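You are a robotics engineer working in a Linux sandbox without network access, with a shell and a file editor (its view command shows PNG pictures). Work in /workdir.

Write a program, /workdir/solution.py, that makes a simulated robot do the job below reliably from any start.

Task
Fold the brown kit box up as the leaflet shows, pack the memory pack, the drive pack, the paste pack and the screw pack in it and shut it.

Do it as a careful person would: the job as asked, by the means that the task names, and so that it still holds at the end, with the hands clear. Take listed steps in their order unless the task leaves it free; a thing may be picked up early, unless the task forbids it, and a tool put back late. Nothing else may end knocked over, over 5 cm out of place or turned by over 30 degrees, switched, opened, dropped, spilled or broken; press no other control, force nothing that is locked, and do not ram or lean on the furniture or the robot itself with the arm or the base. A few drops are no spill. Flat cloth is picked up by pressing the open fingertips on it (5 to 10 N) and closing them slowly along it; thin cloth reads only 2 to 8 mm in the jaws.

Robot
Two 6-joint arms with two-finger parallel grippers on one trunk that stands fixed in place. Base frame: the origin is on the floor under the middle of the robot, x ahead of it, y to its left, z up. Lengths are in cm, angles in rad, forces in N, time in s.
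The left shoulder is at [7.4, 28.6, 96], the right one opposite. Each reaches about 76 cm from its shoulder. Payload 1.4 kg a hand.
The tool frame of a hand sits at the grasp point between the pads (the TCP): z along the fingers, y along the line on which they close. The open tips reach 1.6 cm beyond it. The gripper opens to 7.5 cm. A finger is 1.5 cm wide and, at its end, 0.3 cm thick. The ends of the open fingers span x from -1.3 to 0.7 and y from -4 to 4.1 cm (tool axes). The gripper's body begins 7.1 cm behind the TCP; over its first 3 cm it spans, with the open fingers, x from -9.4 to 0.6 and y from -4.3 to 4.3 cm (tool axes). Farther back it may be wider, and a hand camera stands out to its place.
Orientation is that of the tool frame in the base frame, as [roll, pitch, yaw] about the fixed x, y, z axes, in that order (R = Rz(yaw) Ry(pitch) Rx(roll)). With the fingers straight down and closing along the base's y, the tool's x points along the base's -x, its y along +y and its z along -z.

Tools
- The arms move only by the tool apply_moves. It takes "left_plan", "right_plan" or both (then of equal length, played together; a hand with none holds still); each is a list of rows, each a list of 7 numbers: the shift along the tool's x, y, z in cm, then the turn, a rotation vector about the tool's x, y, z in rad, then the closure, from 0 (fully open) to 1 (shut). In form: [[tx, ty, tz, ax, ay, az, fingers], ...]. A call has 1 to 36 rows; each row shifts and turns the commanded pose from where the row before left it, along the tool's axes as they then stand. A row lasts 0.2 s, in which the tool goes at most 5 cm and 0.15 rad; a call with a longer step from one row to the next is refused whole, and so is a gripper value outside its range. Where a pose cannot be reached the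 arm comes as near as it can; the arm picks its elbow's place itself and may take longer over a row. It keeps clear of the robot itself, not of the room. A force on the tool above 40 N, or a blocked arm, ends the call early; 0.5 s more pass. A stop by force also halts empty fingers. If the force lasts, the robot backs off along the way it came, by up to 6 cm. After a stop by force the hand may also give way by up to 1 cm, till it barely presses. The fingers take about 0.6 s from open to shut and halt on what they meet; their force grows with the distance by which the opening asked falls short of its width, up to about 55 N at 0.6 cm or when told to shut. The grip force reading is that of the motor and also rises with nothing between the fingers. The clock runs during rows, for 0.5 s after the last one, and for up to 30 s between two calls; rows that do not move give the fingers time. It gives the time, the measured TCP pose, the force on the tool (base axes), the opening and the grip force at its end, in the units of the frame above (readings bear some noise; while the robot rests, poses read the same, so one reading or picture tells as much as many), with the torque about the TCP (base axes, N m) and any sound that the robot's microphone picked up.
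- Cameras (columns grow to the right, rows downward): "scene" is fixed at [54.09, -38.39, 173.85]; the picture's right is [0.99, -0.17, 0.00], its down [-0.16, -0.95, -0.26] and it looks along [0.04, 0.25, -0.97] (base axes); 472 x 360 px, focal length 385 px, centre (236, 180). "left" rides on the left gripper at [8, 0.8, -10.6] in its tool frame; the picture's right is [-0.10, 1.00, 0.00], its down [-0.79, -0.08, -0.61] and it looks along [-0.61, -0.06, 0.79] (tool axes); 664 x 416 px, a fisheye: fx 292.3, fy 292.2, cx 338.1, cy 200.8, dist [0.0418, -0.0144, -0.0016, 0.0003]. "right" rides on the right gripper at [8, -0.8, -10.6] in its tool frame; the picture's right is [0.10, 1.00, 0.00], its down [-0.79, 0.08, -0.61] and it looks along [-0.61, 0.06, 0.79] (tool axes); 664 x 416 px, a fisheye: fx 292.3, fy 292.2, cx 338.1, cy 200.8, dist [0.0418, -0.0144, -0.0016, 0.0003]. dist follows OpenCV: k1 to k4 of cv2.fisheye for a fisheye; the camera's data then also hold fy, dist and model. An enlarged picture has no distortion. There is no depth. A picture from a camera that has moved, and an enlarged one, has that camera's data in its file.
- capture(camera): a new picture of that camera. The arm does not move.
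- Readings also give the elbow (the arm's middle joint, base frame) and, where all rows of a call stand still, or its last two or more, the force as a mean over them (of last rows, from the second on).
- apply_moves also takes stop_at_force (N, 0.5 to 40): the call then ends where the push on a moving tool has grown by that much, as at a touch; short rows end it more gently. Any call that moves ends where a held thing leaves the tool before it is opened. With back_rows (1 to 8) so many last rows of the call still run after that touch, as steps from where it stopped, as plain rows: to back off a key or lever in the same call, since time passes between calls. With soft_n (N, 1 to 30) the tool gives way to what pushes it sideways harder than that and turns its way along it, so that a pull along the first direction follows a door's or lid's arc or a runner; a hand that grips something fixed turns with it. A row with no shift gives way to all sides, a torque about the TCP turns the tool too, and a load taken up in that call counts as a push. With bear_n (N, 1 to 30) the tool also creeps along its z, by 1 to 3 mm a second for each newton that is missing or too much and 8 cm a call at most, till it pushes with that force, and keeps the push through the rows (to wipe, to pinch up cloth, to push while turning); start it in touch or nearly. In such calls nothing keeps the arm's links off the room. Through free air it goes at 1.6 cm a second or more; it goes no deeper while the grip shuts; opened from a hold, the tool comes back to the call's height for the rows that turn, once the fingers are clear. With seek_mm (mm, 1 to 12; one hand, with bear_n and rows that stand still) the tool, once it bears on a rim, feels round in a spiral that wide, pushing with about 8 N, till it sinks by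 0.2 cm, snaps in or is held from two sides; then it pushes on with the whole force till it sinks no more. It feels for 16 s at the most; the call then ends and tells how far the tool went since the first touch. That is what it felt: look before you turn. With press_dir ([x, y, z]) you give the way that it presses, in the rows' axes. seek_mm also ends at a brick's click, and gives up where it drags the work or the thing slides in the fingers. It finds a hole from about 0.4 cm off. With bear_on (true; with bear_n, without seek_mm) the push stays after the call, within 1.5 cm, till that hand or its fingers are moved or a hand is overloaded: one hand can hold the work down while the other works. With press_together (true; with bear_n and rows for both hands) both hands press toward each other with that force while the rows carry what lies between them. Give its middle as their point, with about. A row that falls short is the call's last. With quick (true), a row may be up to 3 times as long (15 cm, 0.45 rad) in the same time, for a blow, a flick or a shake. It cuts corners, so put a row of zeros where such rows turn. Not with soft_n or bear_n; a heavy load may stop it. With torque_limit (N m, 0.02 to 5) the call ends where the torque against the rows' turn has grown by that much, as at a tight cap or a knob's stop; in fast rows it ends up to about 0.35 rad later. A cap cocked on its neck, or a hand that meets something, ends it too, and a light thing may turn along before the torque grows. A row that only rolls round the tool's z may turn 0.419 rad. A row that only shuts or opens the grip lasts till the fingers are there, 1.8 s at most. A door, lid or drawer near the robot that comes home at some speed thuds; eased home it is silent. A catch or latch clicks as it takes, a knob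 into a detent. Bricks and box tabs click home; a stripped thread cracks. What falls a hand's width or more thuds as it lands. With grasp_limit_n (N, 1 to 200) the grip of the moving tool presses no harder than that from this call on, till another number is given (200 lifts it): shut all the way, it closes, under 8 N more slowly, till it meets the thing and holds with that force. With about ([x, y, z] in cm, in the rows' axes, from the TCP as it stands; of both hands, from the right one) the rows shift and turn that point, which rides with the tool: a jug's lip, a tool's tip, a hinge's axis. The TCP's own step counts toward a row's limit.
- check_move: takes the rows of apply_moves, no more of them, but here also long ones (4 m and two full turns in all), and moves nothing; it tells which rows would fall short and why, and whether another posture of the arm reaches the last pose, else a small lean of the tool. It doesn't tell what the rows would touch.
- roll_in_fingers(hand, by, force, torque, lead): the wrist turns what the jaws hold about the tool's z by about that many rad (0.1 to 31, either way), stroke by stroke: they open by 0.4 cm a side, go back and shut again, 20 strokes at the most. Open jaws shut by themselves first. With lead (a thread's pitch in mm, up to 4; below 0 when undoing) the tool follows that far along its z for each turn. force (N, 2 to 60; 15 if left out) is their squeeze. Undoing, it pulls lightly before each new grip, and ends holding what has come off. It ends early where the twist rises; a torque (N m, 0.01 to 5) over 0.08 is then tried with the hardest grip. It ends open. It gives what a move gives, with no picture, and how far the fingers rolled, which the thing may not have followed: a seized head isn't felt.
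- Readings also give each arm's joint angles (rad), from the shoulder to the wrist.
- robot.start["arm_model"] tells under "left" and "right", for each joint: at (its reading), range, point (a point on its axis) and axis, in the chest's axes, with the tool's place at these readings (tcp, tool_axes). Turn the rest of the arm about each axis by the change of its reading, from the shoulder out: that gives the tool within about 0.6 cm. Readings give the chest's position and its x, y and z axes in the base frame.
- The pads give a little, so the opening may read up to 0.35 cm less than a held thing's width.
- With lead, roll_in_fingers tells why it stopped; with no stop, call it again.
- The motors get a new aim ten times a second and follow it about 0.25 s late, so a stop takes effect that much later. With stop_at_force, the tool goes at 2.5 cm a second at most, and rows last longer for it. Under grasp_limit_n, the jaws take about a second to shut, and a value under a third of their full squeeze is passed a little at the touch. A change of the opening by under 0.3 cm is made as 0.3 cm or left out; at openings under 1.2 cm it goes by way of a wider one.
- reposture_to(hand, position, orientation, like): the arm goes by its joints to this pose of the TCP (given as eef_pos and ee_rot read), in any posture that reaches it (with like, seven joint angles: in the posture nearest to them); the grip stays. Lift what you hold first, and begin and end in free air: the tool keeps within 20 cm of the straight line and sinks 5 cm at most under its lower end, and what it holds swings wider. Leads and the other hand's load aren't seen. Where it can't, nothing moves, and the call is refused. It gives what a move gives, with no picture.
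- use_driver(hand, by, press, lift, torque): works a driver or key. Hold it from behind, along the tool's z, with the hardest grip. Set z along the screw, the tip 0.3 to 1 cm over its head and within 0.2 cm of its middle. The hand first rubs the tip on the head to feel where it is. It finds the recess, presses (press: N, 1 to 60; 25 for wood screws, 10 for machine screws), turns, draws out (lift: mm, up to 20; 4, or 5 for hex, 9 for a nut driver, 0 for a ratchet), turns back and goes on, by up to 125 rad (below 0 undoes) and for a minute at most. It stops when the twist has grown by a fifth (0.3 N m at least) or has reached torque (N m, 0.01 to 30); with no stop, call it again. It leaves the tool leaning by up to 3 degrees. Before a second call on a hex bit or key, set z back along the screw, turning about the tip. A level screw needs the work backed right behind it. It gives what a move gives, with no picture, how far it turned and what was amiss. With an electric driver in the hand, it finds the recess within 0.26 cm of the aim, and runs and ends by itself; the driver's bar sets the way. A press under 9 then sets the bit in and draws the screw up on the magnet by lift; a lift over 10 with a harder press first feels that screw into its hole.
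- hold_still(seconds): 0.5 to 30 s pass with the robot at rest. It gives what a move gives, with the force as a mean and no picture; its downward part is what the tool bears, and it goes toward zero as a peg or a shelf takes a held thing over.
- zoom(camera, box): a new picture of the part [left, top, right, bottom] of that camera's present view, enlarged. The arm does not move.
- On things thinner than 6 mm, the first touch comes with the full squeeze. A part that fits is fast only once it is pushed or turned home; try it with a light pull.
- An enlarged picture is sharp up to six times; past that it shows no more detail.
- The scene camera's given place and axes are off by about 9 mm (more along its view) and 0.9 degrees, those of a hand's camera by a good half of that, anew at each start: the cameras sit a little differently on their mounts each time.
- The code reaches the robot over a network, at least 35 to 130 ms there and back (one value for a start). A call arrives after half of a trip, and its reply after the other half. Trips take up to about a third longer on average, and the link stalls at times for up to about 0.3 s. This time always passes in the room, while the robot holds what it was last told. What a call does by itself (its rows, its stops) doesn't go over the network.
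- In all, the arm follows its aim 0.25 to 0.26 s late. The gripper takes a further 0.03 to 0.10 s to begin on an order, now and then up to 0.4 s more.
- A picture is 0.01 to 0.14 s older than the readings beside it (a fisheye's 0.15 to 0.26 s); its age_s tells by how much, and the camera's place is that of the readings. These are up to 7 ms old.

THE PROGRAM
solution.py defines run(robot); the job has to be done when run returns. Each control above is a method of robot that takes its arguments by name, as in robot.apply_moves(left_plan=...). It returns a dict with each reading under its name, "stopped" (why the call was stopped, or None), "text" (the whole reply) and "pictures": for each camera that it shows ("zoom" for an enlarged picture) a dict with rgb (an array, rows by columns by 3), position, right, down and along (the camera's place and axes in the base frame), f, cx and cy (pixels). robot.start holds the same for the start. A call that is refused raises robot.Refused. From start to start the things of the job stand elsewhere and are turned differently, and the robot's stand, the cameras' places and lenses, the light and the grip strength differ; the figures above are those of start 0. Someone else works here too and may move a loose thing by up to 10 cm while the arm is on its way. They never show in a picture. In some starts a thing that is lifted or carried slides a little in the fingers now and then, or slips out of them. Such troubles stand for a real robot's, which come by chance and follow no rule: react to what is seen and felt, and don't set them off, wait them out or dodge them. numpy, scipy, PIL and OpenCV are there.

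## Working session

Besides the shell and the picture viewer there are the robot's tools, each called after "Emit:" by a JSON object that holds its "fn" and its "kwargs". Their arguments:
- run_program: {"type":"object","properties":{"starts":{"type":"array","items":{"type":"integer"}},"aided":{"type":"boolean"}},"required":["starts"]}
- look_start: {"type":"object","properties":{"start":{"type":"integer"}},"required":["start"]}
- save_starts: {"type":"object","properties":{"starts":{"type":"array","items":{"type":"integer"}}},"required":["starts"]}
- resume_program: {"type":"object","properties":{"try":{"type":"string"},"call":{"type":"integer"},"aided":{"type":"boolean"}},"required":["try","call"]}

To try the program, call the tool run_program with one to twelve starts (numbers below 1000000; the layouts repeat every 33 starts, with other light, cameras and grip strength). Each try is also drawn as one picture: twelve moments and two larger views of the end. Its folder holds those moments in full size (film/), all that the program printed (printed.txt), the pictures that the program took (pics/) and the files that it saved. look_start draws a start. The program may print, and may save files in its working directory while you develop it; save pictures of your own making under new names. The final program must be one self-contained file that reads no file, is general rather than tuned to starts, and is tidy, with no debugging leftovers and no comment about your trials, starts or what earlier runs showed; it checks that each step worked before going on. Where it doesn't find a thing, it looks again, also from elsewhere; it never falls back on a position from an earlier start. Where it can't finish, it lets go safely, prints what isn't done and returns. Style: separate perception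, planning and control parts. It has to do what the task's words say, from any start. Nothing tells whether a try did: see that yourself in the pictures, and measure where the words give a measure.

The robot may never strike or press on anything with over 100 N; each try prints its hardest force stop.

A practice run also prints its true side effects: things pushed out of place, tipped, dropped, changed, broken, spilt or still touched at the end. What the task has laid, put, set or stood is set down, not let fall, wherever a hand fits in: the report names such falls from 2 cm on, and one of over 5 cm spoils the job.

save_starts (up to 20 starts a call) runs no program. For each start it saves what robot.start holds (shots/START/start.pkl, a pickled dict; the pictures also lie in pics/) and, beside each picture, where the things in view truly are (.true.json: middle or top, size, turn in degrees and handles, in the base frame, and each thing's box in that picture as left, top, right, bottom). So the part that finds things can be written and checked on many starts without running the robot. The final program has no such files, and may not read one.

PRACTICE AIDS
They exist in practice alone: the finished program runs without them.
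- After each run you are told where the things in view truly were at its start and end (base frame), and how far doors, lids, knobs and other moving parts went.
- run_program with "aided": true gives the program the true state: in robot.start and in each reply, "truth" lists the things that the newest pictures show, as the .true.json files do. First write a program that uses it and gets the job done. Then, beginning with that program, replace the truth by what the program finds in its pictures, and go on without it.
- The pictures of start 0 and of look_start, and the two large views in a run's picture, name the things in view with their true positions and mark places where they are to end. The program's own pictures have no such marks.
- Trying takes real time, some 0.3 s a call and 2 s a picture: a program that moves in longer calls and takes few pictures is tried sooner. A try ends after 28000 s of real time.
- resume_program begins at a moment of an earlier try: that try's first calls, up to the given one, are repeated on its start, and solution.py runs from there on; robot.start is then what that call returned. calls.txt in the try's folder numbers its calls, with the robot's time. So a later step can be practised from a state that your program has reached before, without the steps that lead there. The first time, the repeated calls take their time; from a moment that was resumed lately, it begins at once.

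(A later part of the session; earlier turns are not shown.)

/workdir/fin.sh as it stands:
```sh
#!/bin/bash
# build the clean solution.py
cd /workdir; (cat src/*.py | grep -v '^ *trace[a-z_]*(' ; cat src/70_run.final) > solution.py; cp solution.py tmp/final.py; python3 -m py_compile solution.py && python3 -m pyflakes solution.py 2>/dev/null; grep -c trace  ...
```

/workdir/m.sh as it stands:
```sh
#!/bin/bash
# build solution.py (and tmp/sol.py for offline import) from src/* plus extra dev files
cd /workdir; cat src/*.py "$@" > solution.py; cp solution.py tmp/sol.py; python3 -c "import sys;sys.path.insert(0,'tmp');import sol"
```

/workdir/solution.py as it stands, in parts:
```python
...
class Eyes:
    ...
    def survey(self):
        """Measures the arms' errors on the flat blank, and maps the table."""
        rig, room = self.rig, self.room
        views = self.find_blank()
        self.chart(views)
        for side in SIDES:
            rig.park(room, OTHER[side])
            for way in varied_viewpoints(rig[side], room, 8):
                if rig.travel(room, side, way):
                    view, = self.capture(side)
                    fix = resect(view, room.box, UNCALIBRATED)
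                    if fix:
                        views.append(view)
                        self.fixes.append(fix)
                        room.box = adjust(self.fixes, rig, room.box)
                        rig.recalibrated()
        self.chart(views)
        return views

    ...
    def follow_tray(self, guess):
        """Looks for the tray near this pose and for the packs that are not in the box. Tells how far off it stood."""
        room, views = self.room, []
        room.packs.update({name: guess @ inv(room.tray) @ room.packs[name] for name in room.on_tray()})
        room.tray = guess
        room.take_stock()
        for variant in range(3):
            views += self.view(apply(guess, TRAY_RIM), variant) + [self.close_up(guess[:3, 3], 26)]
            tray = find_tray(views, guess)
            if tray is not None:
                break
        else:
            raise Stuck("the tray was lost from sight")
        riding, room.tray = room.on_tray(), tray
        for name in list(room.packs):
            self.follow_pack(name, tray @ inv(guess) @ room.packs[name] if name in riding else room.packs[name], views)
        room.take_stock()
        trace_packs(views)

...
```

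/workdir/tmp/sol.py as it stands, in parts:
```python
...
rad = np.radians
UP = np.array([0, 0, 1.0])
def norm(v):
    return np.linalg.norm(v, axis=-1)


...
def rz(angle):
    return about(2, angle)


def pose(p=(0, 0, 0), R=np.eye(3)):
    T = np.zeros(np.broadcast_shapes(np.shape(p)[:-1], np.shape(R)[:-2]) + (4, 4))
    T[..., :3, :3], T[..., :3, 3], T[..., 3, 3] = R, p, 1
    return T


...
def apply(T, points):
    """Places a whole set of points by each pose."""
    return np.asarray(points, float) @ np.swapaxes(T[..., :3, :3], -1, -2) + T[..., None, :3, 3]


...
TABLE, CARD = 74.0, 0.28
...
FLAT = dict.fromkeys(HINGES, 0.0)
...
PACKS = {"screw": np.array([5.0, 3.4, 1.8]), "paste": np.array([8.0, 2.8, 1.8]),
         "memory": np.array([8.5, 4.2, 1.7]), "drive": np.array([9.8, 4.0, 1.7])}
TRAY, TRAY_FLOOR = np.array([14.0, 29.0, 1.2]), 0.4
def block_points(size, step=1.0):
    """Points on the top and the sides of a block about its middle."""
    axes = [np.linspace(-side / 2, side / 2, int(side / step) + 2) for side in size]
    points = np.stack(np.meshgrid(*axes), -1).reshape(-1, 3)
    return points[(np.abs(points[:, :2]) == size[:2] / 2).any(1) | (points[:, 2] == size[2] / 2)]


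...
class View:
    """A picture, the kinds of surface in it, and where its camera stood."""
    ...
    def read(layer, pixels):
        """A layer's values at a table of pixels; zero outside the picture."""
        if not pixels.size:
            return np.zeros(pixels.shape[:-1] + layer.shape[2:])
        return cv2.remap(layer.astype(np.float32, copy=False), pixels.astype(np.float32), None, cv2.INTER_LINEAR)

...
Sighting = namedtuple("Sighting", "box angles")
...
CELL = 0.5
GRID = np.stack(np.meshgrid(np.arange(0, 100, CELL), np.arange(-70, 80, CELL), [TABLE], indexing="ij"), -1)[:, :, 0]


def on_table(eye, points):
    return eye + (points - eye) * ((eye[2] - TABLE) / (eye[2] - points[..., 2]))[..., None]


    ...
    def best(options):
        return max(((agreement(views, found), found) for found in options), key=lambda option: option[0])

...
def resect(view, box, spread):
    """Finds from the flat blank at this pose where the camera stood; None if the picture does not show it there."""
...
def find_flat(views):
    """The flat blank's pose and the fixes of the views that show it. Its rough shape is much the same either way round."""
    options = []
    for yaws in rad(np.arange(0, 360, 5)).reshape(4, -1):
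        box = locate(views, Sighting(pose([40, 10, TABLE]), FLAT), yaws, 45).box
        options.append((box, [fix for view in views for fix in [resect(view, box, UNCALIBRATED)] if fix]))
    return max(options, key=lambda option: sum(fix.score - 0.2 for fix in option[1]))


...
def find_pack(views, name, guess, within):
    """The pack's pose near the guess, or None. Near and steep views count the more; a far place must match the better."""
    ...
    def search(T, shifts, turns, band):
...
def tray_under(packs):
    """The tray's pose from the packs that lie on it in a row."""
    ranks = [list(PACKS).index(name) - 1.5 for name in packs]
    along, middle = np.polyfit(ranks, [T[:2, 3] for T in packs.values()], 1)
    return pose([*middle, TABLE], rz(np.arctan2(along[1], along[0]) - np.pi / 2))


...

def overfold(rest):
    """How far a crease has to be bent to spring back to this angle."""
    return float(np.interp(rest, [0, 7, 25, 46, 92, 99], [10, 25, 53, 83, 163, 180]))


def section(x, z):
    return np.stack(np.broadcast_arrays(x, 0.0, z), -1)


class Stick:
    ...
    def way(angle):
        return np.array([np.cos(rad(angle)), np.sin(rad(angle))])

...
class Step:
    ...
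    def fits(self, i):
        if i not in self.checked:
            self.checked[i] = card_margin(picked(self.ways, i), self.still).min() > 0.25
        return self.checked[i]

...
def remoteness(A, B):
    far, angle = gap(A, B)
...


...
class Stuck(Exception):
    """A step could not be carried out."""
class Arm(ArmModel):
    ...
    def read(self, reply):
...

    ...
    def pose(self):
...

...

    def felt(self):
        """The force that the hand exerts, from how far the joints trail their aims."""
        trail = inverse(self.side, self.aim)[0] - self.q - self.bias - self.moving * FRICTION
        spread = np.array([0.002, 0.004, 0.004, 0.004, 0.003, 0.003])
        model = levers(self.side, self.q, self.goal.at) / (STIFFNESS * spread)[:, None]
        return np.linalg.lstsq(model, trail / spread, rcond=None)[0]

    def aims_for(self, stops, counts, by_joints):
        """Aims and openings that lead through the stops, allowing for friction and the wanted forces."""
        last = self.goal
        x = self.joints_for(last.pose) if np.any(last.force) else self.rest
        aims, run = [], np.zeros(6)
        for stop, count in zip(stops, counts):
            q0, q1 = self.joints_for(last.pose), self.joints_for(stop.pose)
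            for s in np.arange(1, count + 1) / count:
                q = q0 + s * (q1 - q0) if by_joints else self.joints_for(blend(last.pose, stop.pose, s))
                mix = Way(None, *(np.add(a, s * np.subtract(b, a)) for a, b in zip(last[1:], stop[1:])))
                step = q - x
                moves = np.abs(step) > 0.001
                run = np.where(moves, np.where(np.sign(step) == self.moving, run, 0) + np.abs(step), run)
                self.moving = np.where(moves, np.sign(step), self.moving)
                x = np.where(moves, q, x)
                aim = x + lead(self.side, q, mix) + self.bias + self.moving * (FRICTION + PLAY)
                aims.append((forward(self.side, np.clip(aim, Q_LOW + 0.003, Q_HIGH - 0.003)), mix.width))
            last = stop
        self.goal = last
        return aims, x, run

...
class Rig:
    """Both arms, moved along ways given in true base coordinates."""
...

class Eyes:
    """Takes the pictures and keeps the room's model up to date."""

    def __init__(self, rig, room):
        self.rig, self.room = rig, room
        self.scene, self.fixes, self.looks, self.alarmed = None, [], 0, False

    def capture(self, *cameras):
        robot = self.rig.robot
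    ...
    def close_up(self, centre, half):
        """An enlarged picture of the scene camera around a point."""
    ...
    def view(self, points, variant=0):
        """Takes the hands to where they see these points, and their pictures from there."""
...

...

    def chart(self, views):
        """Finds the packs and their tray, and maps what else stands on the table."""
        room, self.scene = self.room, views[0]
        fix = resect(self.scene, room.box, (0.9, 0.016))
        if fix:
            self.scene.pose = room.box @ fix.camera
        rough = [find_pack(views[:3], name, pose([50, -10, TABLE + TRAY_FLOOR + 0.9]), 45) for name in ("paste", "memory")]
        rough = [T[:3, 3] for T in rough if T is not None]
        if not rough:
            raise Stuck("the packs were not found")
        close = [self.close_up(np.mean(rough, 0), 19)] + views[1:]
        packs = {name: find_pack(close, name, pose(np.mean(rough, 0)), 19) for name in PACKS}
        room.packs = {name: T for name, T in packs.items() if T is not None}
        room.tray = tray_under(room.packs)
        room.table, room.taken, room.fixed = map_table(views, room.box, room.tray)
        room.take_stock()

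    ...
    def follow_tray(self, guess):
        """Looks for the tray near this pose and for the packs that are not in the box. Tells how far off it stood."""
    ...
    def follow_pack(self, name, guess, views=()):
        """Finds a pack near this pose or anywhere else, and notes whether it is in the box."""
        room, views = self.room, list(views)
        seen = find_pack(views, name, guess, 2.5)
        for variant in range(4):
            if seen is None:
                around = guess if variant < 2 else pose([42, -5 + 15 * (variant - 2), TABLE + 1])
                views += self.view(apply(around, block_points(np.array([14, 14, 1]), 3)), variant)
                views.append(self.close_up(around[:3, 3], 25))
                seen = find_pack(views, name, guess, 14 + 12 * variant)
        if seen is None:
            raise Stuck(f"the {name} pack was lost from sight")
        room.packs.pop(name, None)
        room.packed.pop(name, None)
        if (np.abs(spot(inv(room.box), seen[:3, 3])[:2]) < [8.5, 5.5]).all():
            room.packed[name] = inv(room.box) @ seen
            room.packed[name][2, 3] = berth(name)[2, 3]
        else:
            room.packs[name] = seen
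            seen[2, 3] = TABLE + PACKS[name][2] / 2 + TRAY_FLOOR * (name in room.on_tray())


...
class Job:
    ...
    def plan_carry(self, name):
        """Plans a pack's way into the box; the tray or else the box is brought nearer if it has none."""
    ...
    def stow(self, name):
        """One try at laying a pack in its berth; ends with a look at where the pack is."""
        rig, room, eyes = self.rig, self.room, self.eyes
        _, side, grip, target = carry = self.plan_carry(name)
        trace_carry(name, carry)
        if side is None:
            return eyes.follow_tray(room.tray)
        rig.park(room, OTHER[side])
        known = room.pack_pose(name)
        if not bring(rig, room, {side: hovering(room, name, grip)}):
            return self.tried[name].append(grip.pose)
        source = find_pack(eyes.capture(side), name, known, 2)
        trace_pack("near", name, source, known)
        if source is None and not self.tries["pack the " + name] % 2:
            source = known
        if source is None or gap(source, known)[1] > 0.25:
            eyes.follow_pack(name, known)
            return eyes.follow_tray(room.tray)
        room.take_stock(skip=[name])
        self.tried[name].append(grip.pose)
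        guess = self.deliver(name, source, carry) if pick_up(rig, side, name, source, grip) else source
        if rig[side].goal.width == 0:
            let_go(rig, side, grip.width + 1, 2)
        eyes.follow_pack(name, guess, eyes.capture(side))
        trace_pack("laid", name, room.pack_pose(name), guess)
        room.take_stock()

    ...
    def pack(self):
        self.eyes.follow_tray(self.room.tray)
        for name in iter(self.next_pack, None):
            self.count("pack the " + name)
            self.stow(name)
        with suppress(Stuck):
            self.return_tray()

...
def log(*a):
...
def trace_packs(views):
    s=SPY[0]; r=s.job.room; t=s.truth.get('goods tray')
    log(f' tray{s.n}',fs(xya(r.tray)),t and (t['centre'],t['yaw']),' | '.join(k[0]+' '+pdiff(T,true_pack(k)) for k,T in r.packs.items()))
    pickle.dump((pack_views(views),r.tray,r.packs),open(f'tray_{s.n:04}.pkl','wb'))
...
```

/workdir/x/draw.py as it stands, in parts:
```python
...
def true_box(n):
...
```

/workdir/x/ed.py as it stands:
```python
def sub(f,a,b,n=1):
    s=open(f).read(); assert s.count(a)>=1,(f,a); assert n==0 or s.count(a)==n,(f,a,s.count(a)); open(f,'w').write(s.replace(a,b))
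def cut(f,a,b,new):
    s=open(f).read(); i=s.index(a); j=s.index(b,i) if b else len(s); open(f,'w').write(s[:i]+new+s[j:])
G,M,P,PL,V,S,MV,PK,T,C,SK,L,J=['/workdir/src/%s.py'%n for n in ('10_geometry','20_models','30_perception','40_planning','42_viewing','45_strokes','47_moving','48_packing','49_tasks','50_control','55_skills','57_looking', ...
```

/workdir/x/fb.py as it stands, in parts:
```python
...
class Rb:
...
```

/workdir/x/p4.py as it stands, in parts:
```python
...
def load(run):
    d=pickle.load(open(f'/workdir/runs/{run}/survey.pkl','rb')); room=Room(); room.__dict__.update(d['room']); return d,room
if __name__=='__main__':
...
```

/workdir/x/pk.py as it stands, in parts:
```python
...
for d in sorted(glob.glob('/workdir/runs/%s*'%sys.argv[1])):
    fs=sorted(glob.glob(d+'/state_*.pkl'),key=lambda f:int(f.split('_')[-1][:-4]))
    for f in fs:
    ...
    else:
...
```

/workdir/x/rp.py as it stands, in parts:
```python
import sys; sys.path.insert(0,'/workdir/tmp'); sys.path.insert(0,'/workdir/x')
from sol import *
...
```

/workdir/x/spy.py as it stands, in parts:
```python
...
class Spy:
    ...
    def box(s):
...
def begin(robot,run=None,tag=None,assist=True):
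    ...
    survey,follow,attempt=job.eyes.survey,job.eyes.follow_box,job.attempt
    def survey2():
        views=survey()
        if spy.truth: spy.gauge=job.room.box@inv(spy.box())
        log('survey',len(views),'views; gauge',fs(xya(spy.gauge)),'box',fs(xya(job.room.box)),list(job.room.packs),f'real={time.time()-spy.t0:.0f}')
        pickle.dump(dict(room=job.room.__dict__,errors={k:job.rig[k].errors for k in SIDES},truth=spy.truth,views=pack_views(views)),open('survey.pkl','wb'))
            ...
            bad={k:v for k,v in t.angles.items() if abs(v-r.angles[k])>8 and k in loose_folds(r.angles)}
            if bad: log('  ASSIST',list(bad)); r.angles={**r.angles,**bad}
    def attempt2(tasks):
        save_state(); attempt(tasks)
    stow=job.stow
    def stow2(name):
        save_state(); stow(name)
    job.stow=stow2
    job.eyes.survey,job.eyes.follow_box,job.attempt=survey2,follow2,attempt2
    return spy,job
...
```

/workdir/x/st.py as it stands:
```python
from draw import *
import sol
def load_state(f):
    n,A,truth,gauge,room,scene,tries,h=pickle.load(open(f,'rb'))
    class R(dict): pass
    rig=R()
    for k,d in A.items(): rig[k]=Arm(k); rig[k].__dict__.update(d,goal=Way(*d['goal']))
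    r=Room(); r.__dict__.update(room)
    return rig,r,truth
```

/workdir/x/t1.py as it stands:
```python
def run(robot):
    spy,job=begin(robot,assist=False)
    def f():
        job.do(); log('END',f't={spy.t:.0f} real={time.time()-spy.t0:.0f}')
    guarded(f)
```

```bash
cd /workdir; grep -A4 -B0 "^TASK" runs/0{69,70,71}*/log.txt | grep -A3 -B1 JUMP | awk '/TASK/{t=$0;getline n; if(n~/JUMP/){print substr(t,6,90);print substr(n,25,120);getline n;print substr(n,25,100);getline n;print substr(n,25,120)}}'; echo; for f in runs/0{70,71}*/log.txt; do awk -v f=$f '/check[0-9]/{split($5,a,","); if (sqrt(a[1]^2+a[2]^2)>1.0) print f,$0}' $f; done | cut -c6-100 | head -20; python3 - <<'E'
import re,glob
for f in sorted(glob.glob('/workdir/runs/07[01]*/log.txt')):
    L=open(f).read().split('\n'); T=[l for l in L if l.startswith(' tray')]
    print(f[14:25],[re.search(r'\(\[([^\]]*)\], ([-\d.]+)',l).group(1)[:-6] for l in (T[0],T[-1]) if '([' in l] if T else '',end=' ')
E
```

```text
070_start56/log.txt:TASK fold earL right cost 3.0 z 0.0,0.6,-0.8 hold 6.0,3.5,-8.0 t=673 r
-  JUMP 345 apply_moves ['left_plan'] [37.2, 21.7, 74.2] 14.0 -> [38.7, 21.7, 74.2] 11.0
-  !! 677.1 345 stopped in row 8 (left hand): the force on the tool passed its limit at 40 N (the re
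-  . check363 40/104 d 1.5,-0.5,-2.7
070_start65/log.txt:TASK fold sideR to 97 left cost 1.1 z 0.0,0.0,-1.0 hold -6.0,-3.5,-8.0
-  JUMP 350 apply_moves ['right_plan'] [36.4, 10.6, 74.2] 7.0 -> [36.5, 12.0, 74.1] 6.0
-  NO WAY m 0.0,0.0,0.0 f -0.3,-0.1,2.0 [36.7,12.7,6] sideR=79
- look375 0.46 d -0.2,0.1,-0.2 [36.2,12.5,4] lid=20 sideL=92 earL=90 heelL=87 sideR=79 earR=90 heelR=86 | ERR sideL-4 wi
071_start44/log.txt:TASK fold sideR to 97 left cost 1.1 z 0.0,0.0,-1.0s hold -6.0,-3.5,-8.
-  JUMP 412 apply_moves ['right_plan'] [37.6, 12.5, 74.2] 7.0 -> [38.2, 13.7, 74.1] 7.0
-  . check417 32/142 d 0.6,1.3,0.6
-  JUMP 419 apply_moves ['right_plan'] [38.2, 13.7, 74.1] 7.0 -> [36.2, 13.3, 74.2] 4.0

070_start56/log.txt   . check363 40/104 d 1.5,-0.5,-2.7
070_start65/log.txt   . check914 13/96 d 1.1,-0.1,-0.2
071_start36/log.txt   . check1103 28/71 d 1.0,-0.1,-0.2
071_start37/log.txt   . check1019 36/100 d 1.4,-0.1,-0.2
071_start44/log.txt   . check417 32/142 d 0.6,1.3,0.6
070_start0/  070_start35 ['45.5, -13.4', '45.5, -13.4'] 070_start36 ['58.1, 4.0', '57.5, 4.1'] 070_start40 ['69.5, -9.7', '69.4, -9.7'] 070_start43 ['61.1, -1.4', '61.1, -1.4'] 070_start49 ['72.5, -1.9', '71.9, -2.0'] 070_start56 ['50.2, -1.9', '50.2, -1.9'] 070_start58 ['66.0, -13.2', '65.9, -13.0'] 070_start62 ['62.9, -10.3', '62.2, -10.1'] 070_start65 ['58.7, -5.1', '58.7, -5.1'] 071_start36 ['60.6, -1.9', '57.7, 3.8'] 071_start37 ['50.3, 2.3', '49.8, 2.3'] 071_start38 ['61.4, -3.4', '61.4, -3.4'] 071_start41 ['62.5, -15.7', '62.0, -15.8'] 071_start42 ['61.2, -8.9', '60.8, -9.1'] 071_start44 ['59.7, -9.3', '59.8, -10.0'] 071_start45 ['57.3, -4.7', '57.3, -4.7'] 071_start47 ['62.3, -7.8', '61.4, -8.3'] 071_start48 ['61.3, -7.0', '61.3, -6.9'] 071_start50 ['46.0, -12.9', '46.3, -14.1'] 071_start51  071_start58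 ['66.4, -13.4', '66.0, -13.3'] 
```

```bash
cd /workdir; python3 - <<'E'
import re,glob,collections
for f in sorted(glob.glob('/workdir/runs/0[67]*/log.txt')):
    for l in open(f):
        m=re.match(r'\s+(near|held|laid)(\d+) (\w+) seen-true (\S+) true-guess (\S+)',l)
        if m and m[5]!='-':
            v=[float(x) for x in m[5].split(',')]
            if max(abs(v[0]),abs(v[1]))>(1.0 if m[1]!='held' else 1.3): print(f[14:25],l.strip()[:100])
        if 'left the tool' in l and 'picked' in prev: print(f[14:25],'SLIP',l[:80].strip())
        prev=l
E
cd x; python3 pk.py 071 | tail -5 | cut -c1-300; cd ..; for f in runs/07[01]*/log.txt; do echo -n "$(echo $f|cut -c6-16): "; grep -E "^TASK" $f | sed -E 's/TASK (.*) (left|right) cost.*/\1/; s/TASK (.*) NO PLAN/NP \1/' | sort | uniq -c | awk '$1>1 && !/wing.* to 176/' | tr -s ' ' | tr '\n' ';'; echo -n " carries $(grep -c ^CARRY $f)"; echo; done
```

```text
066_start13 held723 drive seen-true - true-guess 3.3,0.2,1.7,2.7 seen-guess - tilt 11
066_start13 laid735 drive seen-true 0.1,0.2,-1.7,1.0 true-guess 3.1,0.1,1.7,2.0 seen-guess 3.2,0.3,0.0,3.0 tilt 
066_start13 near739 memory seen-true - true-guess -2.3,0.7,-0.0,3.3 seen-guess - tilt 0
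067_start13 laid827 drive seen-true 0.2,-0.2,0.0,0.6 true-guess 1.3,0.1,-0.0,-0.6 seen-guess 1.5,-0.1,0.0,-0.0 t
067_start25 near740 screw seen-true - true-guess -2.4,-0.2,0.0,1.4 seen-guess - tilt 0
067_start25 held749 screw seen-true 0.1,-0.1,0.0,-0.8 true-guess -2.7,-0.2,-0.0,-0.2 seen-guess -2.8,-0.1,0.0,-1
067_start6/ near913 memory seen-true 1.2,0.1,-1.0,1.6 true-guess -1.1,-0.3,1.0,-2.6 seen-guess 0.2,-0.3,0.0,-1.0
070_start49 laid815 memory seen-true -0.0,-0.0,0.0,1.2 true-guess 1.2,-0.6,-0.0,0.8 seen-guess 1.2,-0.6,0.0,2.0 
070_start49 held845 paste seen-true -1.7,-0.2,0.5,1.6 true-guess 1.4,0.0,-0.5,-0.6 seen-guess -0.2,-0.1,-0.0,1.0
070_start49 laid851 paste seen-true -0.1,0.1,-0.0,0.2 true-guess 1.4,0.2,0.0,-1.2 seen-guess 1.3,0.3,0.0,-1.0 ti
070_start49 held862 screw seen-true -2.1,0.1,0.5,-6.8 true-guess 1.7,0.0,-0.5,0.8 seen-guess -0.4,0.1,0.0,-6.0 t
070_start49 laid871 screw seen-true -0.2,0.1,-0.0,1.2 true-guess 1.7,0.5,0.0,-2.2 seen-guess 1.5,0.5,0.0,-1.0 ti
070_start56 laid852 screw seen-true -0.1,0.1,-0.0,-1.3 true-guess 2.3,-0.0,0.0,0.3 seen-guess 2.4,-0.2,0.0,-1.0 
070_start65 laid857 screw seen-true 0.1,0.2,-0.0,0.3 true-guess 1.4,0.5,0.0,-1.3 seen-guess 1.3,0.2,0.0,-1.0 til
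071_start38 laid733 memory seen-true -0.7,-0.2,0.0,1.2 true-guess 2.4,0.2,-0.0,-1.2 seen-guess 1.7,-0.0,0.0,0.0 
071_start38 laid775 paste seen-true -0.2,-0.0,-0.0,0.2 true-guess 1.2,0.2,0.0,-1.2 seen-guess 0.9,0.2,0.0,-1.0 t
071_start41 laid827 memory seen-true -0.2,-0.1,0.0,0.3 true-guess 1.3,-0.6,-0.0,5.7 seen-guess 1.5,-0.5,0.0,6.0 
071_start41 held874 paste seen-true - true-guess 1.5,0.0,-0.5,0.8 seen-guess - tilt 1
071_start41 laid880 paste seen-true -0.1,-0.1,-0.0,-0.7 true-guess 1.5,-0.4,0.0,1.7 seen-guess 1.7,-0.4,0.0,1.0 
071_start45 laid846 memory seen-true 0.3,0.1,0.0,-0.4 true-guess 1.9,0.3,-0.0,1.4 seen-guess 1.6,0.1,0.0,1.0 til
071_start45 laid866 drive seen-true 0.4,0.0,0.0,-0.4 true-guess 1.4,0.1,-0.0,0.4 seen-guess 1.0,0.1,0.0,0.0 tilt
071_start45 laid888 paste seen-true 0.4,0.0,-0.0,0.6 true-guess 1.7,-0.1,0.0,1.4 seen-guess 1.3,-0.1,0.0,2.0 til
071_start45 laid907 screw seen-true -0.3,0.0,-0.0,-1.4 true-guess 1.6,0.6,0.0,-3.6 seen-guess 1.9,0.5,0.0,-5.0 t
071_start47 laid1029 drive seen-true 0.2,-0.1,0.0,0.5 true-guess 1.2,0.2,-0.0,-0.5 seen-guess 1.4,0.1,0.0,-0.0 t
071_start48 laid815 drive seen-true 0.5,-0.1,0.0,-0.1 true-guess 1.2,-0.5,-0.0,0.1 seen-guess 0.7,-0.3,0.0,-0.0 
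071_start50 laid833 memory seen-true 1.1,-0.0,0.0,1.6 true-guess 1.2,-0.1,-0.0,-1.6 seen-guess 0.1,-0.1,0.0,-0.0
071_start50 near836 memory seen-true 1.1,-0.1,0.0,1.6 true-guess 1.1,-0.1,-0.0,-1.6 seen-guess -0.0,0.1,0.0,-0.0
071_start50 laid853 memory seen-true 0.2,-0.2,0.0,-0.2 true-guess 1.4,0.2,-0.0,0.2 seen-guess 1.2,0.4,0.0,0.0 ti
45: s u[-0.9,4.2] v[-3.3,0.4] z3.0 t0 | p u[-2.4,5.7] v[-3.6,-0.5] z1.2 t0 | m u[-2.4,6.1] v[0.9,5.1] z1.1 t0 | d u[-3.6,6.3] v[1.0,5.2] z2.8 t0 | 
47: s u[-2.8,2.2] v[-3.9,-0.5] z3.0 t0 | p u[-4.3,3.7] v[-3.9,-0.9] z1.2 t0 | m u[-3.2,5.4] v[0.1,4.5] z1.1 t0 | d u[-3.5,6.5] v[0.8,5.1] z2.8 t0 | 
48: s u[-2.8,2.3] v[-3.5,-0.0] z3.0 t0 | p u[-3.3,4.8] v[-4.1,-1.2] z1.2 t0 | m u[-3.0,5.5] v[0.1,4.3] z1.1 t0 | d u[-3.6,6.2] v[0.1,4.1] z2.8 t0 | 
50: s u[-2.1,2.9] v[-3.3,0.1] z3.0 t0 | p u[-4.9,3.1] v[-3.5,-0.7] z1.2 t0 | m u[-5.5,3.0] v[0.5,4.7] z1.1 t0 | d u[-5.2,4.6] v[1.0,5.0] z2.8 t0 | 
58: s u[-2.1,2.9] v[-3.8,-0.3] z3.0 t0 | p u[-4.1,3.9] v[-3.7,-0.9] z1.2 t0 | m u[-4.5,4.1] v[0.1,4.4] z1.1 t0 | d u[-5.0,4.8] v[0.5,4.5] z2.8 t0 | 
070_start0/:  3 fold sideL to 88; 2 fold wingL to 166; 3 fold wingR to 166; 2 press the front wall home; carries 0
070_start35:  2 fold lid to 66; 3 fold wingL to 166; 2 fold wingR to 166; carries 4
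070_start36:  3 fold wingL to 166; 2 fold wingR to 166; 6 shut the lid; carries 4
070_start40:  carries 4
070_start43:  2 fold heelR; 2 fold sideL to 88; 2 fold sideR to 97; 4 fold wingL to 166; carries 6
070_start49:  2 fold wingL to 166; 3 fold wingR to 166; carries 4
070_start56:  2 fold earL; 3 fold wingL to 166; carries 5
070_start58:  2 fold wingL to 166; 6 shut the lid; carries 4
070_start62:  2 fold earR; 2 fold sideL to 88; carries 4
070_start65:  2 fold sideR to 97; 3 fold wingR to 166; 2 tuck the inner wall in; carries 6
071_start36:  2 fold sideL to 88; carries 5
071_start37:  carries 4
071_start38:  carries 4
071_start41:  carries 5
071_start42:  2 fold sideR to 147; carries 5
071_start44:  2 fold sideL to 88; 2 fold sideR to 147; 2 fold sideR to 97; carries 6
071_start45:  2 fold flap to 113; 2 fold heelR; 3 fold sideL to 88; carries 4
071_start47:  2 NP fold heelR farther; carries 4
071_start48:  2 fold heelR; carries 4
071_start50:  carries 5
071_start51:  3 fold sideL to 97; 8 tuck the inner wall in; carries 0
071_start58:  carries 4
```

```bash
cd /workdir/x; cat > e_.py <<'E'
from ed import *
cut(L,'''    def chart(self, views):''','''        room.table, room.taken''','''    def find_packs(self, views):
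        """The poses of the packs; the hands look over other parts of the table while some do not show."""
        wide, packs = views[:3], {}
        for attempt in range(4):
            if attempt:
                wide = self.view(apply(pose([42, 20 * attempt - 45, TABLE]), PATCH), attempt)
                views += wide
            rough = [find_pack(wide, name, pose(TABLE_MIDDLE + (TRAY_FLOOR + 0.9) * UP), 55) for name in ("paste", "memory")]
            rough = [T[:3, 3] for T in rough if T is not None]
            if rough:
                close = [self.close_up(np.mean(rough, 0), 19)] + views[1:]
                seen = {name: find_pack(close, name, pose(np.mean(rough, 0)), 19) for name in PACKS}
                packs = max(packs, {name: T for name, T in seen.items() if T is not None}, key=len)
            if len(packs) == len(PACKS):
                break
        if len(packs) < 2:
            raise Stuck("the packs were not found")
        return packs

    def chart(self, views):
        """Finds the packs and their tray, and maps what else stands on the table."""
        room, self.scene = self.room, views[0]
        fix = resect(self.scene, room.box, (0.9, 0.016))
        if fix:
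            self.scene.pose = room.box @ fix.camera
        room.packs = self.find_packs(views)
        room.tray = tray_under(room.packs)
''')
sub(L,'''class Eyes:''','''PATCH = block_points(np.array([14, 14, 1]), 3)


class Eyes:''')
sub(L,"apply(around, block_points(np.array([14, 14, 1]), 3))","apply(around, PATCH)")
sub(P,'''def on_table(eye, points):''','''TABLE_MIDDLE = np.array([45, 0, TABLE])


def on_table(eye, points):''')
sub(P,'''[:, :, 0]


TABLE_MIDDLE''','''[:, :, 0]
TABLE_MIDDLE''')
sub(P,"Sighting(pose([40, 10, TABLE]), FLAT), yaws, 45)","Sighting(pose(TABLE_MIDDLE), FLAT), yaws, 50)")
sub(J,'''        self.eyes.follow_tray(self.room.tray)
        for name in iter''','''        self.eyes.follow_tray(self.room.tray)
        for name in PACKS.keys() - self.room.packs.keys() - self.room.packed.keys():
            self.eyes.follow_pack(name, self.room.tray)
        for name in iter''')
E
python3 e_.py; cd ..; ./m.sh x/spy.py x/t1.py
cd x; cat > fp.py <<'E'
from fb import *
for n in sorted(int(x) for x in os.listdir('/workdir/shots')):
    st=pickle.load(open(f'/workdir/shots/{n}/start.pkl','rb')); rig=Rig(Rb(st)); first=[View(p,rig.arms.get(k)) for k,p in st['pictures'].items()]
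    tr={}
    for f in glob.glob(f'/workdir/shots/{n}/pics/*.true.json'):
        for b in json.load(open(f))['things']: tr[b['name']]=b['centre']
    t=time.time(); box,fx=find_flat(first)
    r=[find_pack(first,name,pose(TABLE_MIDDLE+(TRAY_FLOOR+.9)*UP),55) for name in ('paste','memory')]
    print(n,round(remoteness(box,true_box(n))),[None if T is None else round(float(norm(T[:2,3]-tr[k+' pack'][:2])),1) if k+' pack' in tr else '?' for T,k in zip(r,('paste','memory'))],end=' | ')
print(time.time()-t)
E
OPENBLAS_NUM_THREADS=1 timeout 550 python3 fp.py
```

```text
Traceback (most recent call last):
  File "/workdir/x/fp.py", line 6, in <module>
    for b in json.load(open(f))['things']: tr[b['name']]=b['centre']
                                                         ~^^^^^^^^^^
KeyError: 'centre'
```

```bash
cd /workdir; cat src/10_geometry.py | head -40; cat src/40_planning.py | sed -n 86,218p
```

```text
"""Folds the brown kit box, packs the four packs in it and shuts it.

Parts: geometry, models (arm, hand, box), perception, planning, control, the job.
Lengths are in cm, forces in N; the card's fold angles are in degrees, other angles in rad unless said.
"""
import copy
import itertools
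import re
from collections import Counter, defaultdict, namedtuple
from contextlib import suppress
from functools import partial

import cv2
import numpy as np
from scipy import ndimage
from scipy.optimize import least_squares
from scipy.spatial import cKDTree
from scipy.spatial.transform import Rotation

# ======================================================================== geometry

rad = np.radians
UP = np.array([0, 0, 1.0])


def norm(v):
    return np.linalg.norm(v, axis=-1)


def unit(v):
    v = np.asarray(v, float)
    return v / np.maximum(norm(v), 1e-9)[..., None]


def wrap(a):
    return (a + np.pi) % (2 * np.pi) - np.pi


def turn(vec):
    return Rotation.from_rotvec(np.array(vec, float)).as_matrix()
    return ndimage.map_coordinates(layer, np.moveaxis(cells, -1, 0), order=1, mode="nearest")


class Room:
    """Where the box is, how it is or may be folded, and what else the hands have to keep clear of."""

    def __init__(self):
        self.box, self.angles, self.maybe = None, dict(FLAT), []
        self.table = self.taken = self.tray = self.free = self.inland = None
        self.packs, self.packed = {}, {}
        self.things = self.fixed = np.zeros((0, 3))

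    def pack_pose(self, name):
        return self.box @ self.packed[name] if name in self.packed else self.packs[name]

    def on_tray(self):
        return [name for name, T in self.packs.items() if (np.abs(spot(inv(self.tray), T[:3, 3])[:2]) < TRAY[:2] / 2).all()]

    def take_stock(self, skip=()):
        """Gathers everything but the box and what is in it."""
        blocks = [(T, block_points(PACKS[name], 1.4)) for name, T in self.packs.items() if name not in skip]
        blocks += [(self.tray, TRAY_RIM)] * ("tray" not in skip)
        self.things, covered = np.vstack([self.fixed] + [apply(T, points) for T, points in blocks]), self.taken
        for T, points in blocks:
            covered = covered | (np.abs(apply(inv(T), GRID)[..., :2]) < points[:, :2].max(0)).all(-1)
        self.free, self.inland = distance_from(covered), distance_from(~self.table)

    def footing(self, boxes):
        """How far the box at each pose keeps from other things, and its floor from the table's edge."""
        return np.minimum(on_grid(self.free, apply(boxes, card_points(self.angles)[::3])).min(-1),
                          on_grid(self.inland, apply(boxes, PANEL_POINTS["floor"][::4])).min(-1) - 0.5)

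    def card(self):
        if self.box is None:
            return np.zeros((0, 3))
        return apply(self.box, np.vstack([standing(angles) for angles in [self.angles, *self.maybe]]))

    def margin(self, arm, q, width):
        """How far the arm keeps from the table and from things that are no part of the job."""
        T = arm.pose_at(q)
        least = apply(T, on_hand(HAND_CORNERS, width))[..., 2].min(-1) - TABLE + 0.5
        centres = balls(arm, q, width)
        low, high = centres.reshape(-1, 3).min(0) - 7, centres.reshape(-1, 3).max(0) + 7
        near = self.things[((self.things > low) & (self.things < high)).all(1)]
        if len(near):
            squares = (centres * centres).sum(-1)[..., None] + (near * near).sum(-1) - 2 * centres @ near.T
            least = np.minimum(least, (np.sqrt(np.maximum(squares.min(-1), 0)) - BALL_RADII).min(-1))
        return least


def card_margin(way, card):
    return hand_clearance(way.pose, way.width, card).min(-1, initial=9)


def park_way(side, width=OPEN):
    return touch(pointing(80, -20 * MIRROR[side]), [0, 0, TIP], [30, -38 * MIRROR[side], TABLE + 19], width)


def find_route(arm, other, room, start, goal, width):
    """Joint angles through which the arm gets from start to goal without touching anything, or None."""
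    card, load = room.card(), arm.load
    around = load is not None and cKDTree(np.vstack([card, room.things]))
    rival = np.vstack([balls(other, other.q, other.width)[None], stop_balls(other, other.goal)])
    ends = arm.pose_at(np.array([start, goal]))
    wanted = np.array([0.15, 1.0, 2.5, 1.5, 1.5, 2.0, 1.5])

    def margins(q):
        T = arm.pose_at(q)
        tips = apply(T, [[0, -width / 2, TIP], [0, width / 2, TIP]])[..., 2].min(-1) - TABLE
        near = card_margin(Way(T, width), card)
        if load is not None:
            tips = np.minimum(tips, apply(T, load)[..., 2].min(-1) - TABLE)
            near = np.minimum(near, around.query(apply(T, load))[0].min(-1))
        return T, np.stack([joint_slack(q) + 0.1, body_slack(arm.side, q, width), tips, near,
                            room.margin(arm, q, width), apart(balls(arm, q, width), rival),
                            10 * (q[:, 2] - FORE_BEND - 0.25)], -1)

    at_ends = margins(np.array([start, goal]))[1]
    if at_ends[1, 5] < -0.5:
        return None

    def free(*stops):
        q = np.vstack([np.linspace(a, b, int(np.abs(b - a) @ [50, 50, 40, 25, 20, 10] / 2.5) + 3)
                       for a, b in zip(stops, stops[1:])])
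        for part in np.array_split(q, len(q) // 24 + 1):
            T, have = margins(part)
            far, angle = gap(T[:, None], ends)
            need = np.minimum(wanted, (at_ends + wanted * ((far + 8 * angle) / 12 - 0.15)[..., None]).min(1))
            if (have < need).any():
                return False
        return True

    def exits(q, T):
        found = [[q]]
        for shift in (4 * UP, -5 * T[:3, 2], 9 * UP, -11 * T[:3, 2], 6 * UP - 6 * T[:3, 2]):
            out, stretch = arm.solve(pose(np.outer([0.5, 1], shift)) @ T)
            if stretch.min() > 0 and free(q, *out):
                found.append([q, *out])
        return found

    if free(start, goal):
        return [goal]
    outs, ins = exits(start, ends[0]), exits(goal, ends[1])
    for out, into in sorted(itertools.product(outs, ins), key=lambda pair: len(pair[0]) + len(pair[1])):
        if free(out[-1], into[-1]):
            return out[1:] + into[::-1]
    return grow_route(arm.side, outs, ins, free)


def grow_route(side, outs, ins, free):
    """Grows two trees of free joint moves until they meet, then cuts the corners."""
    random = np.random.default_rng(0)
    trees, weights = [outs, ins], np.array([5, 5, 4, 2.5, 2, 1])
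    for count in range(500):
        R = pointing(random.uniform(35, 100), random.uniform(-60, 60), random.uniform(-100, 100))
        place = [random.uniform(24, 55), MIRROR[side] * random.uniform(-50, 15), TABLE + random.uniform(8, 32)]
        target, stretch = inverse(side, pose(place, R))
        if stretch < 0 or joint_slack(target) < 0.05:
            continue
        here, there = trees[count % 2], trees[1 - count % 2]
        branch = min(here, key=lambda b: norm((b[-1] - target) * weights))
        step = branch[-1] + (target - branch[-1]) * min(1, 2.5 / norm((branch[-1] - target) * weights))
        if not free(branch[-1], step):
            continue
        here.append(branch + [step])
        for meet in sorted(there, key=lambda b: norm((b[-1] - step) * weights))[:2]:
            if free(step, meet[-1]):
                path = (here[-1] + meet[::-1])[::-1 if count % 2 else 1]
                for i in range(len(path) - 2, 0, -1):
                    if free(path[i - 1], path[i + 1]):
                        del path[i]
                return path[1:]
    return None
```

```bash
cd /workdir/x; sed -i "s/tr\[b\['name'\]\]=b\['centre'\]/tr[b['name']]=b.get('centre')/" fp.py; OPENBLAS_NUM_THREADS=1 timeout 550 python3 fp.py
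```

```text
0 2 [0.7, 1.7] | 1 1 [1.5, 1.7] | 2 2 [2.1, 1.1] | 3 2 [0.8, 0.7] | 4 3 [1.0, 6.4] | 5 2 [2.4, 2.7] | 6 2 [2.1, 1.8] | 7 2 [1.5, 1.6] | 8 1 [1.0, 1.0] | 9 4 [2.9, 2.8] | 10 1 [1.4, 1.9] | 11 0 [0.9, 1.5] | 12 1 [1.1, 1.0] | 13 3 [1.8, 1.8] | 14 1 [0.9, 1.0] | 15 2 [3.9, 4.1] | 16 3 [2.2, 2.3] | 17 3 [2.9, 2.0] | 18 2 [0.9, 0.9] | 19 1 [1.1, 2.1] | 20 1 [1.9, 1.9] | 21 2 [1.5, 1.5] | 22 2 [1.9, 5.1] | 23 1 [0.2, 0.7] | 24 4 [3.3, 3.6] | 25 2 [1.2, 1.1] | 26 1 [0.9, 0.9] | 27 1 [1.0, 1.1] | 28 2 [1.5, 1.5] | 29 1 [1.4, 3.6] | 30 5 [2.1, 0.3] | 31 4 [2.2, 3.0] | 32 2 [1.8, 1.6] | 39 2 [2.0, 1.8] | 2.036238431930542
```

```bash
cd /workdir/x; cat > e_.py <<'E'
from ed import *
sub(L,"that are not in the box. Tells how far off it stood.","that are not in the box.")
sub(L,"        self.chart(views)\n        return views\n","        self.chart(views)\n        trace_survey(views)\n")
sub('spy.py','''    def survey2():
        views=survey()
''','''    global trace_survey
    def trace_survey(views):
''')
sub('spy.py',"job.eyes.survey,job.eyes.follow_box,job.attempt=survey2,follow2,attempt2","job.eyes.follow_box,job.attempt=follow2,attempt2")
E
python3 e_.py; cd ..; ./fin.sh; cat > x/lint.py <<'E'
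import ast,re,collections
s=open('/workdir/solution.py').read(); t=ast.parse(s)
loads=collections.Counter(n.id for n in ast.walk(t) if isinstance(n,ast.Name) and isinstance(n.ctx,ast.Load))
attrs=collections.Counter(n.attr for n in ast.walk(t) if isinstance(n,ast.Attribute) and isinstance(n.ctx,ast.Load))
for n in t.body:
    names=[n.name] if isinstance(n,(ast.FunctionDef,ast.ClassDef)) else [x.id for g in n.targets for x in ast.walk(g) if isinstance(x,ast.Name) and isinstance(x.ctx,ast.Store)] if isinstance(n,ast.Assign) else [a.asname or a.name for a in n.names] if isinstance(n,(ast.Import,ast.ImportFrom)) else []
    for k in names:
        if not loads[k]: print('unused',k)
    if isinstance(n,ast.ClassDef):
        for m in n.body:
            if isinstance(m,ast.FunctionDef) and not attrs[m.name] and not m.name.startswith('__'): print('unused method',n.name,m.name)
for n in ast.walk(t):
    if isinstance(n,ast.Attribute) and isinstance(n.ctx,ast.Store) and not attrs[n.attr] and n.attr!='__doc__': print('unread attr',n.attr)
    if isinstance(n,ast.FunctionDef):
        L={x.id for x in ast.walk(n) if isinstance(x,ast.Name) and isinstance(x.ctx,ast.Load)}
        S={x.id for x in ast.walk(n) if isinstance(x,ast.Name) and isinstance(x.ctx,ast.Store)}|{a.arg for a in n.args.args}
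        u=S-L-{'_','self'}
        if u: print('unused local',n.name,u)
import builtins
defined={x.id for x in ast.walk(t) if isinstance(x,ast.Name) and isinstance(x.ctx,ast.Store)}|{x.name for x in ast.walk(t) if isinstance(x,(ast.FunctionDef,ast.ClassDef,ast.ExceptHandler))}|{x.arg for x in ast.walk(t) if isinstance(x,ast.arg)}|{(a.asname or a.name) for x in ast.walk(t) if isinstance(x,(ast.Import,ast.ImportFrom)) for a in x.names}|set(dir(builtins))
print('undefined',set(loads)-defined)
print('long',collections.Counter(len(l)//10*10 for l in s.split('\n') if len(l)>120))
print([l.strip()[:110] for l in s.split('\n') if re.search(r'#',l) and '=====' not in l])
print([l[75:] for l in s.split('\n') if '=====' in l])
print(re.findall(r'.*\b(?:open|pickle|truth|print)\(.*',s))
E
python3 x/lint.py
```

```text
0
  2810  17234 137216 solution.py
unused overfold
unused method Arm felt
unused local panel_scores {'total'}
unused local stow {'target'}
undefined set()
long Counter({120: 45, 130: 11, 140: 1})
['# Rows of x, y, z and the finger (-1, 0 or 1) that the point rides on; for the balls also a radius.', "# The robot's own guard keeps the arms farther apart than their true sizes ask.", "# Past this angle a side's ears meet the front and back walls, and each degree more takes this moment.", '# The blank slides this far down the fingers that scoop it, and may slide off a ramp that leans less than this', '# A push on a corner of the walls slants inward, or the box would turn about that corner.', "# Where each pack's underside goes, in the order of packing: two stacks, well clear of wings and flap."]
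['geometry', 'models: the arm', 'models: the hand', 'models: the box', 'models: the packs', 'perception: pictures', 'perception: the box', "perception: the arms' errors", 'perception: the packs and the table', 'planning: room for the arms', 'planning: where to look from', 'planning: strokes on the box', 'planning: which hand does what', 'planning: moving the box', 'planning: the packs', 'planning: what comes next', 'control: the arms', 'control: carrying out strokes', 'control: looking', 'the job']
['                print(f"Stopped: {trouble}. Not done: {\', \'.join(list(stages)[number:])}.")', '            print("The box is folded, packed and shut.")']
```

```bash
cd /workdir/x; cat > e_.py <<'E'
from ed import *
import re
cut(S,"def overfold(rest):","def section(","")
s=open(C).read(); i=s.index("    def felt(self):"); j=s.index("    def aims_for("); felt=s[i:j]; open(C,'w').write(s[:i]+s[j:])
open('spy.py','a').write("\nif True:\n"+felt+"Arm.felt=felt\n")
sub(J,"_, side, grip, target = carry = self.plan_carry(name)","_, side, grip, _ = carry = self.plan_carry(name)")
E
python3 e_.py; cat > wrap.py <<'E'
import ast,glob,io,tokenize
LIM=120
def wrap_once(src,skip):
    lines=src.split('\n'); stack=[]; cands={}
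    toks=list(tokenize.generate_tokens(io.StringIO(src).readline))
    for k,t in enumerate(toks):
        r,c=t.start
        if stack and len(lines[r-1])>LIM and toks[k-1].end[0]==r and t.type not in(tokenize.NL,tokenize.NEWLINE):
            p=toks[k-1]; kind=None
            if p.string==',' and p.type==tokenize.OP and t.string not in ')]}': kind=0
            elif t.string in('for','if','and','or') and t.type==tokenize.NAME: kind=-0.4
            elif t.string in '+|&' and t.type==tokenize.OP and lines[r-1][c-1]==' ': kind=0.3
            if kind is not None:
                ind=stack[-1]; rest=lines[r-1][c:]
                if c<=LIM and ind+len(rest)<=LIM and c>ind+6: cands.setdefault(r,[]).append((len(stack)+kind-c/400,c,ind))
        if t.type==tokenize.OP and t.string in '([{': stack.append(t.end[1] if toks[k+1].type!=tokenize.NL else len(lines[r-1])-len(lines[r-1].lstrip())+4)
        if t.type==tokenize.OP and t.string in ')]}': stack.pop()
    if not cands: return None
    r=min(cands); _,c,ind=min(cands[r]); l=lines[r-1]
    lines[r-1:r]=[l[:c].rstrip(),' '*ind+l[c:]]
    return '\n'.join(lines)
for f in sorted(glob.glob('/workdir/src/*.py')):
    s0=s=open(f).read()
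    while True:
        n=wrap_once(s,())
        if n is None: break
        s=n
    assert ast.dump(ast.parse(s))==ast.dump(ast.parse(s0)); open(f,'w').write(s)
    for i,l in enumerate(s.split('\n'),1):
        if len(l)>LIM: print(f[13:15],i,l)
E
cp -r ../src ../tmp/src_before_wrap; python3 wrap.py
```

```text
30 75     """Points along the panels' outlines, with the way out of the panel, its number, and whether the card is cut there."""
30 166     """The creases whose angles have to be measured: not those locked or hidden, nor the back wall's while it is fresh."""
30 210         rows, misses, weights, step = np.vstack(rows) * spread, np.concatenate(misses), np.concatenate(weights) / 4, 0 * x
30 291 Fix.__doc__ = "A camera's pose in the blank's frame, a matrix that weighs a shift and turn from it, and how well it fits."
30 306     """The flat blank's pose and the fixes of the views that show it. Its rough shape is much the same either way round."""
30 364     """How well the colour ends, within this band, at the outline of a block at each pose, and how sharp its top's edges are."""
30 385     """The pack's pose near the guess, or None. Near and steep views count the more; a far place must match the better."""
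42 62     total = cost["left"][best["left"], None] + cost["right"][best["right"]] + np.maximum(0, 5 - between) * np.where(between < 2, 9, 0.1)
45 279     """One finger takes the back wall upright and brings the lid down; the other bends the flap in behind the front wall."""
48 80         """The best carry into the box at this pose that touches nothing on the way down; it may cost infinitely much."""
49 6 Task.__doc__ = """A step to plan, the folds it should leave, the usual pose of the box for it, a cost that is good enough,
55 11     """Takes the hands through free air to their stops, parking a hand that is in the way. Tells whether they got there."""
```

```bash
cd /workdir/x; cat > e_.py <<'E'
from ed import *
sub(P,"Points along the panels' outlines, with the way out of the panel, its number, and whether the card is cut there.","Points along the panels' outlines, with the way out, the panel's number, and whether the card is cut there.")
sub(P,"The creases whose angles have to be measured: not those locked or hidden, nor the back wall's while it is fresh.","The creases whose angles are measured: not those locked or hidden, nor the back wall's while it is fresh.")
sub(P,"        rows, misses, weights, step = np.vstack(rows) * spread, np.concatenate(misses), np.concatenate(weights) / 4, 0 * x\n","        rows, misses, weights = np.vstack(rows) * spread, np.concatenate(misses), np.concatenate(weights) / 4\n        step = 0 * x\n")
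sub(P,"A camera's pose in the blank's frame, a matrix that weighs a shift and turn from it, and how well it fits.","A camera's pose in the blank's frame, a matrix that weighs a shift and turn from it, and the fit's score.")
sub(P,"The flat blank's pose and the fixes of the views that show it. Its rough shape is much the same either way round.","The flat blank's pose and the fixes of the views that show it. Only its edges tell which way round it lies.")
sub(P,"How well the colour ends, within this band, at the outline of a block at each pose, and how sharp its top's edges are.","How well the colour ends, within this band, at a block's outline at each pose, and how sharp its edges are.")
sub(P,"The pack's pose near the guess, or None. Near and steep views count the more; a far place must match the better.","The pack's pose near the guess, or None. Near and steep views count more; a far place must match better.")
sub(V,'''    total = cost["left"][best["left"], None] + cost["right"][best["right"]] + np.maximum(0, 5 - between) * np.where(between < 2, 9, 0.1)''','''    crowding = np.maximum(0, 5 - between) * np.where(between < 2, 9, 0.1)
    total = cost["left"][best["left"], None] + cost["right"][best["right"]] + crowding''')
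sub(S,"One finger takes the back wall upright and brings the lid down; the other bends the flap in behind the front wall.","One finger takes the back wall up and the lid down; the other bends the flap in behind the front wall.")
sub(PK,"The best carry into the box at this pose that touches nothing on the way down; it may cost infinitely much.","The best carry into the box at this pose that touches nothing on the way down; its cost may be infinite.")
sub(T,"the usual pose of the box for it, a cost that is good enough,\nhow long","the usual pose of the box for it, a cost that is good\nenough, how long")
sub(SK,"parking a hand that is in the way. Tells whether they got there.","parking one that is in the way. Tells whether they got there.")
E
python3 e_.py; python3 wrap.py; cd ..; ./m.sh x/spy.py x/t1.py; ./fin.sh; python3 x/lint.py | head -4; head -c 900 x/mock.py
```

```text
30 292 Fix.__doc__ = "A camera's pose in the blank's frame, a matrix that weighs a shift and turn from it, and the fit's score."
0
  2845  17143 138226 solution.py
unused local panel_scores {'total'}
undefined set()
long Counter({120: 1})
['# Rows of x, y, z and the finger (-1, 0 or 1) that the point rides on; for the balls also a radius.', "# The robot's own guard keeps the arms farther apart than their true sizes ask.", "# Past this angle a side's ears meet the front and back walls, and each degree more takes this moment.", '# The blank slides this far down the fingers that scoop it, and may slide off a ramp that leans less than this', '# A push on a corner of the walls slants inward, or the box would turn about that corner.', "# Where each pack's underside goes, in the order of packing: two stacks, well clear of wings and flap."]
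from f1 import *
import sol,os,traceback
class Mock:
    class Refused(Exception): pass
    def __init__(s,n):
        st=pickle.load(open(f'/workdir/shots/{n}/start.pkl','rb'))
        s.q={k:np.array(st[k+'_joint angles'])[[0,1,3,4,5,6]] for k in SIDES}; s.T={k:forward(k,s.q[k]) for k in SIDES}; s.w={k:7.5 for k in SIDES}; s.t=0; s.hold=0; s.start=s.reply(); s.calls=0
    def reply(s,text=''):
        r={'t':s.t,'text':text,'stopped':None}
        for k in SIDES: r.update({k+'_joint angles':np.insert(s.q[k],2,0),k+'_grip_width':max(s.w[k],s.hold if s.w[k]<1 else 0),k+'_finger_force':0})
        return r
    def apply_moves(s,**kw):
        s.calls+=1
        for k in SIDES:
            for row in kw.get(k+'_plan',[]):
                s.T[k]=s.T[k]@pose(row[:3],turn(row[3:6])); s.w[k]=OPEN*(1-row[6]); s.t+=.2
                assert norm(np.array(row[:3]))<=5 and norm(np.array(row[3:6]))
```

```bash
cd /workdir/x; cat > mv.py <<'E'
import pickle,glob,sys,numpy as np
sys.path.insert(0,'/workdir/tmp'); from sol import *
n=0
for r in sorted(glob.glob('/workdir/runs/0[67]*_start*')):
    try: S=pickle.load(open(r+'/survey.pkl','rb'))['truth']
    except Exception: continue
    if not S or 'goods tray' not in S: continue
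    n+=1; out=[]
    P=lambda t:pose(t['centre'],rz(rad(t['yaw'])))
    for f in sorted(glob.glob(r+'/state_*.pkl'),key=lambda f:int(f.split('_')[-1][:-4]) if f.split('_')[-1][:-4].isdigit() else 0):
        try: st=pickle.load(open(f,'rb'))
        except Exception: continue
        T,room,h=st[2],st[4],st[7]
        if h[1] is not None or room.get('packed'): break
        for k in S:
            if k in T and 'centre' in S[k] and (k.endswith('pack') or k in('goods tray','yellow cloth')) and norm(np.subtract(S[k]['centre'],T[k]['centre']))>.8 and k not in [o[1] for o in out]: out.append((st[0],k,np.subtract(T[k]['centre'],S[k]['centre']).round(1).tolist()))
    if out: print(r[14:],out)
print(n)
E
timeout 500 python3 mv.py; cd ..; for f in runs/0[4-7]*/log.txt; do awk -v f=$f '/^survey/{exit} /JUMP/{print f,$0}' $f; done | grep -v "log.txt.*TASK" | cut -c6-110 | awk -F/ '!s[$1]++' | head -8
```

```text
065_start9/log.txt   JUMP 563 apply_moves ['right_plan'] [32.5, 9.4, 74.7] -70.0 -> [33.9, 9.9, 74.2] -76
069_start25/log.txt   JUMP 849 apply_moves ['right_plan'] [31.0, 4.8, 74.1] -15.0 -> [38.5, 3.4, 74.2] -4Traceback (most recent call last):
  File "/workdir/x/mv.py", line 14, in <module>
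    if h[1] is not None or room.get('packed'): break
       ~^^^
IndexError: string index out of range
```

```bash
cd /workdir/x; sed -i "s/if h\[1\] is not None/if not isinstance(h,tuple) or h[1] is not None/" mv.py; timeout 500 python3 mv.py
```

```text
071_start36 [(686, 'paste pack', [-0.5, -3.0, 0.0])]
26
```

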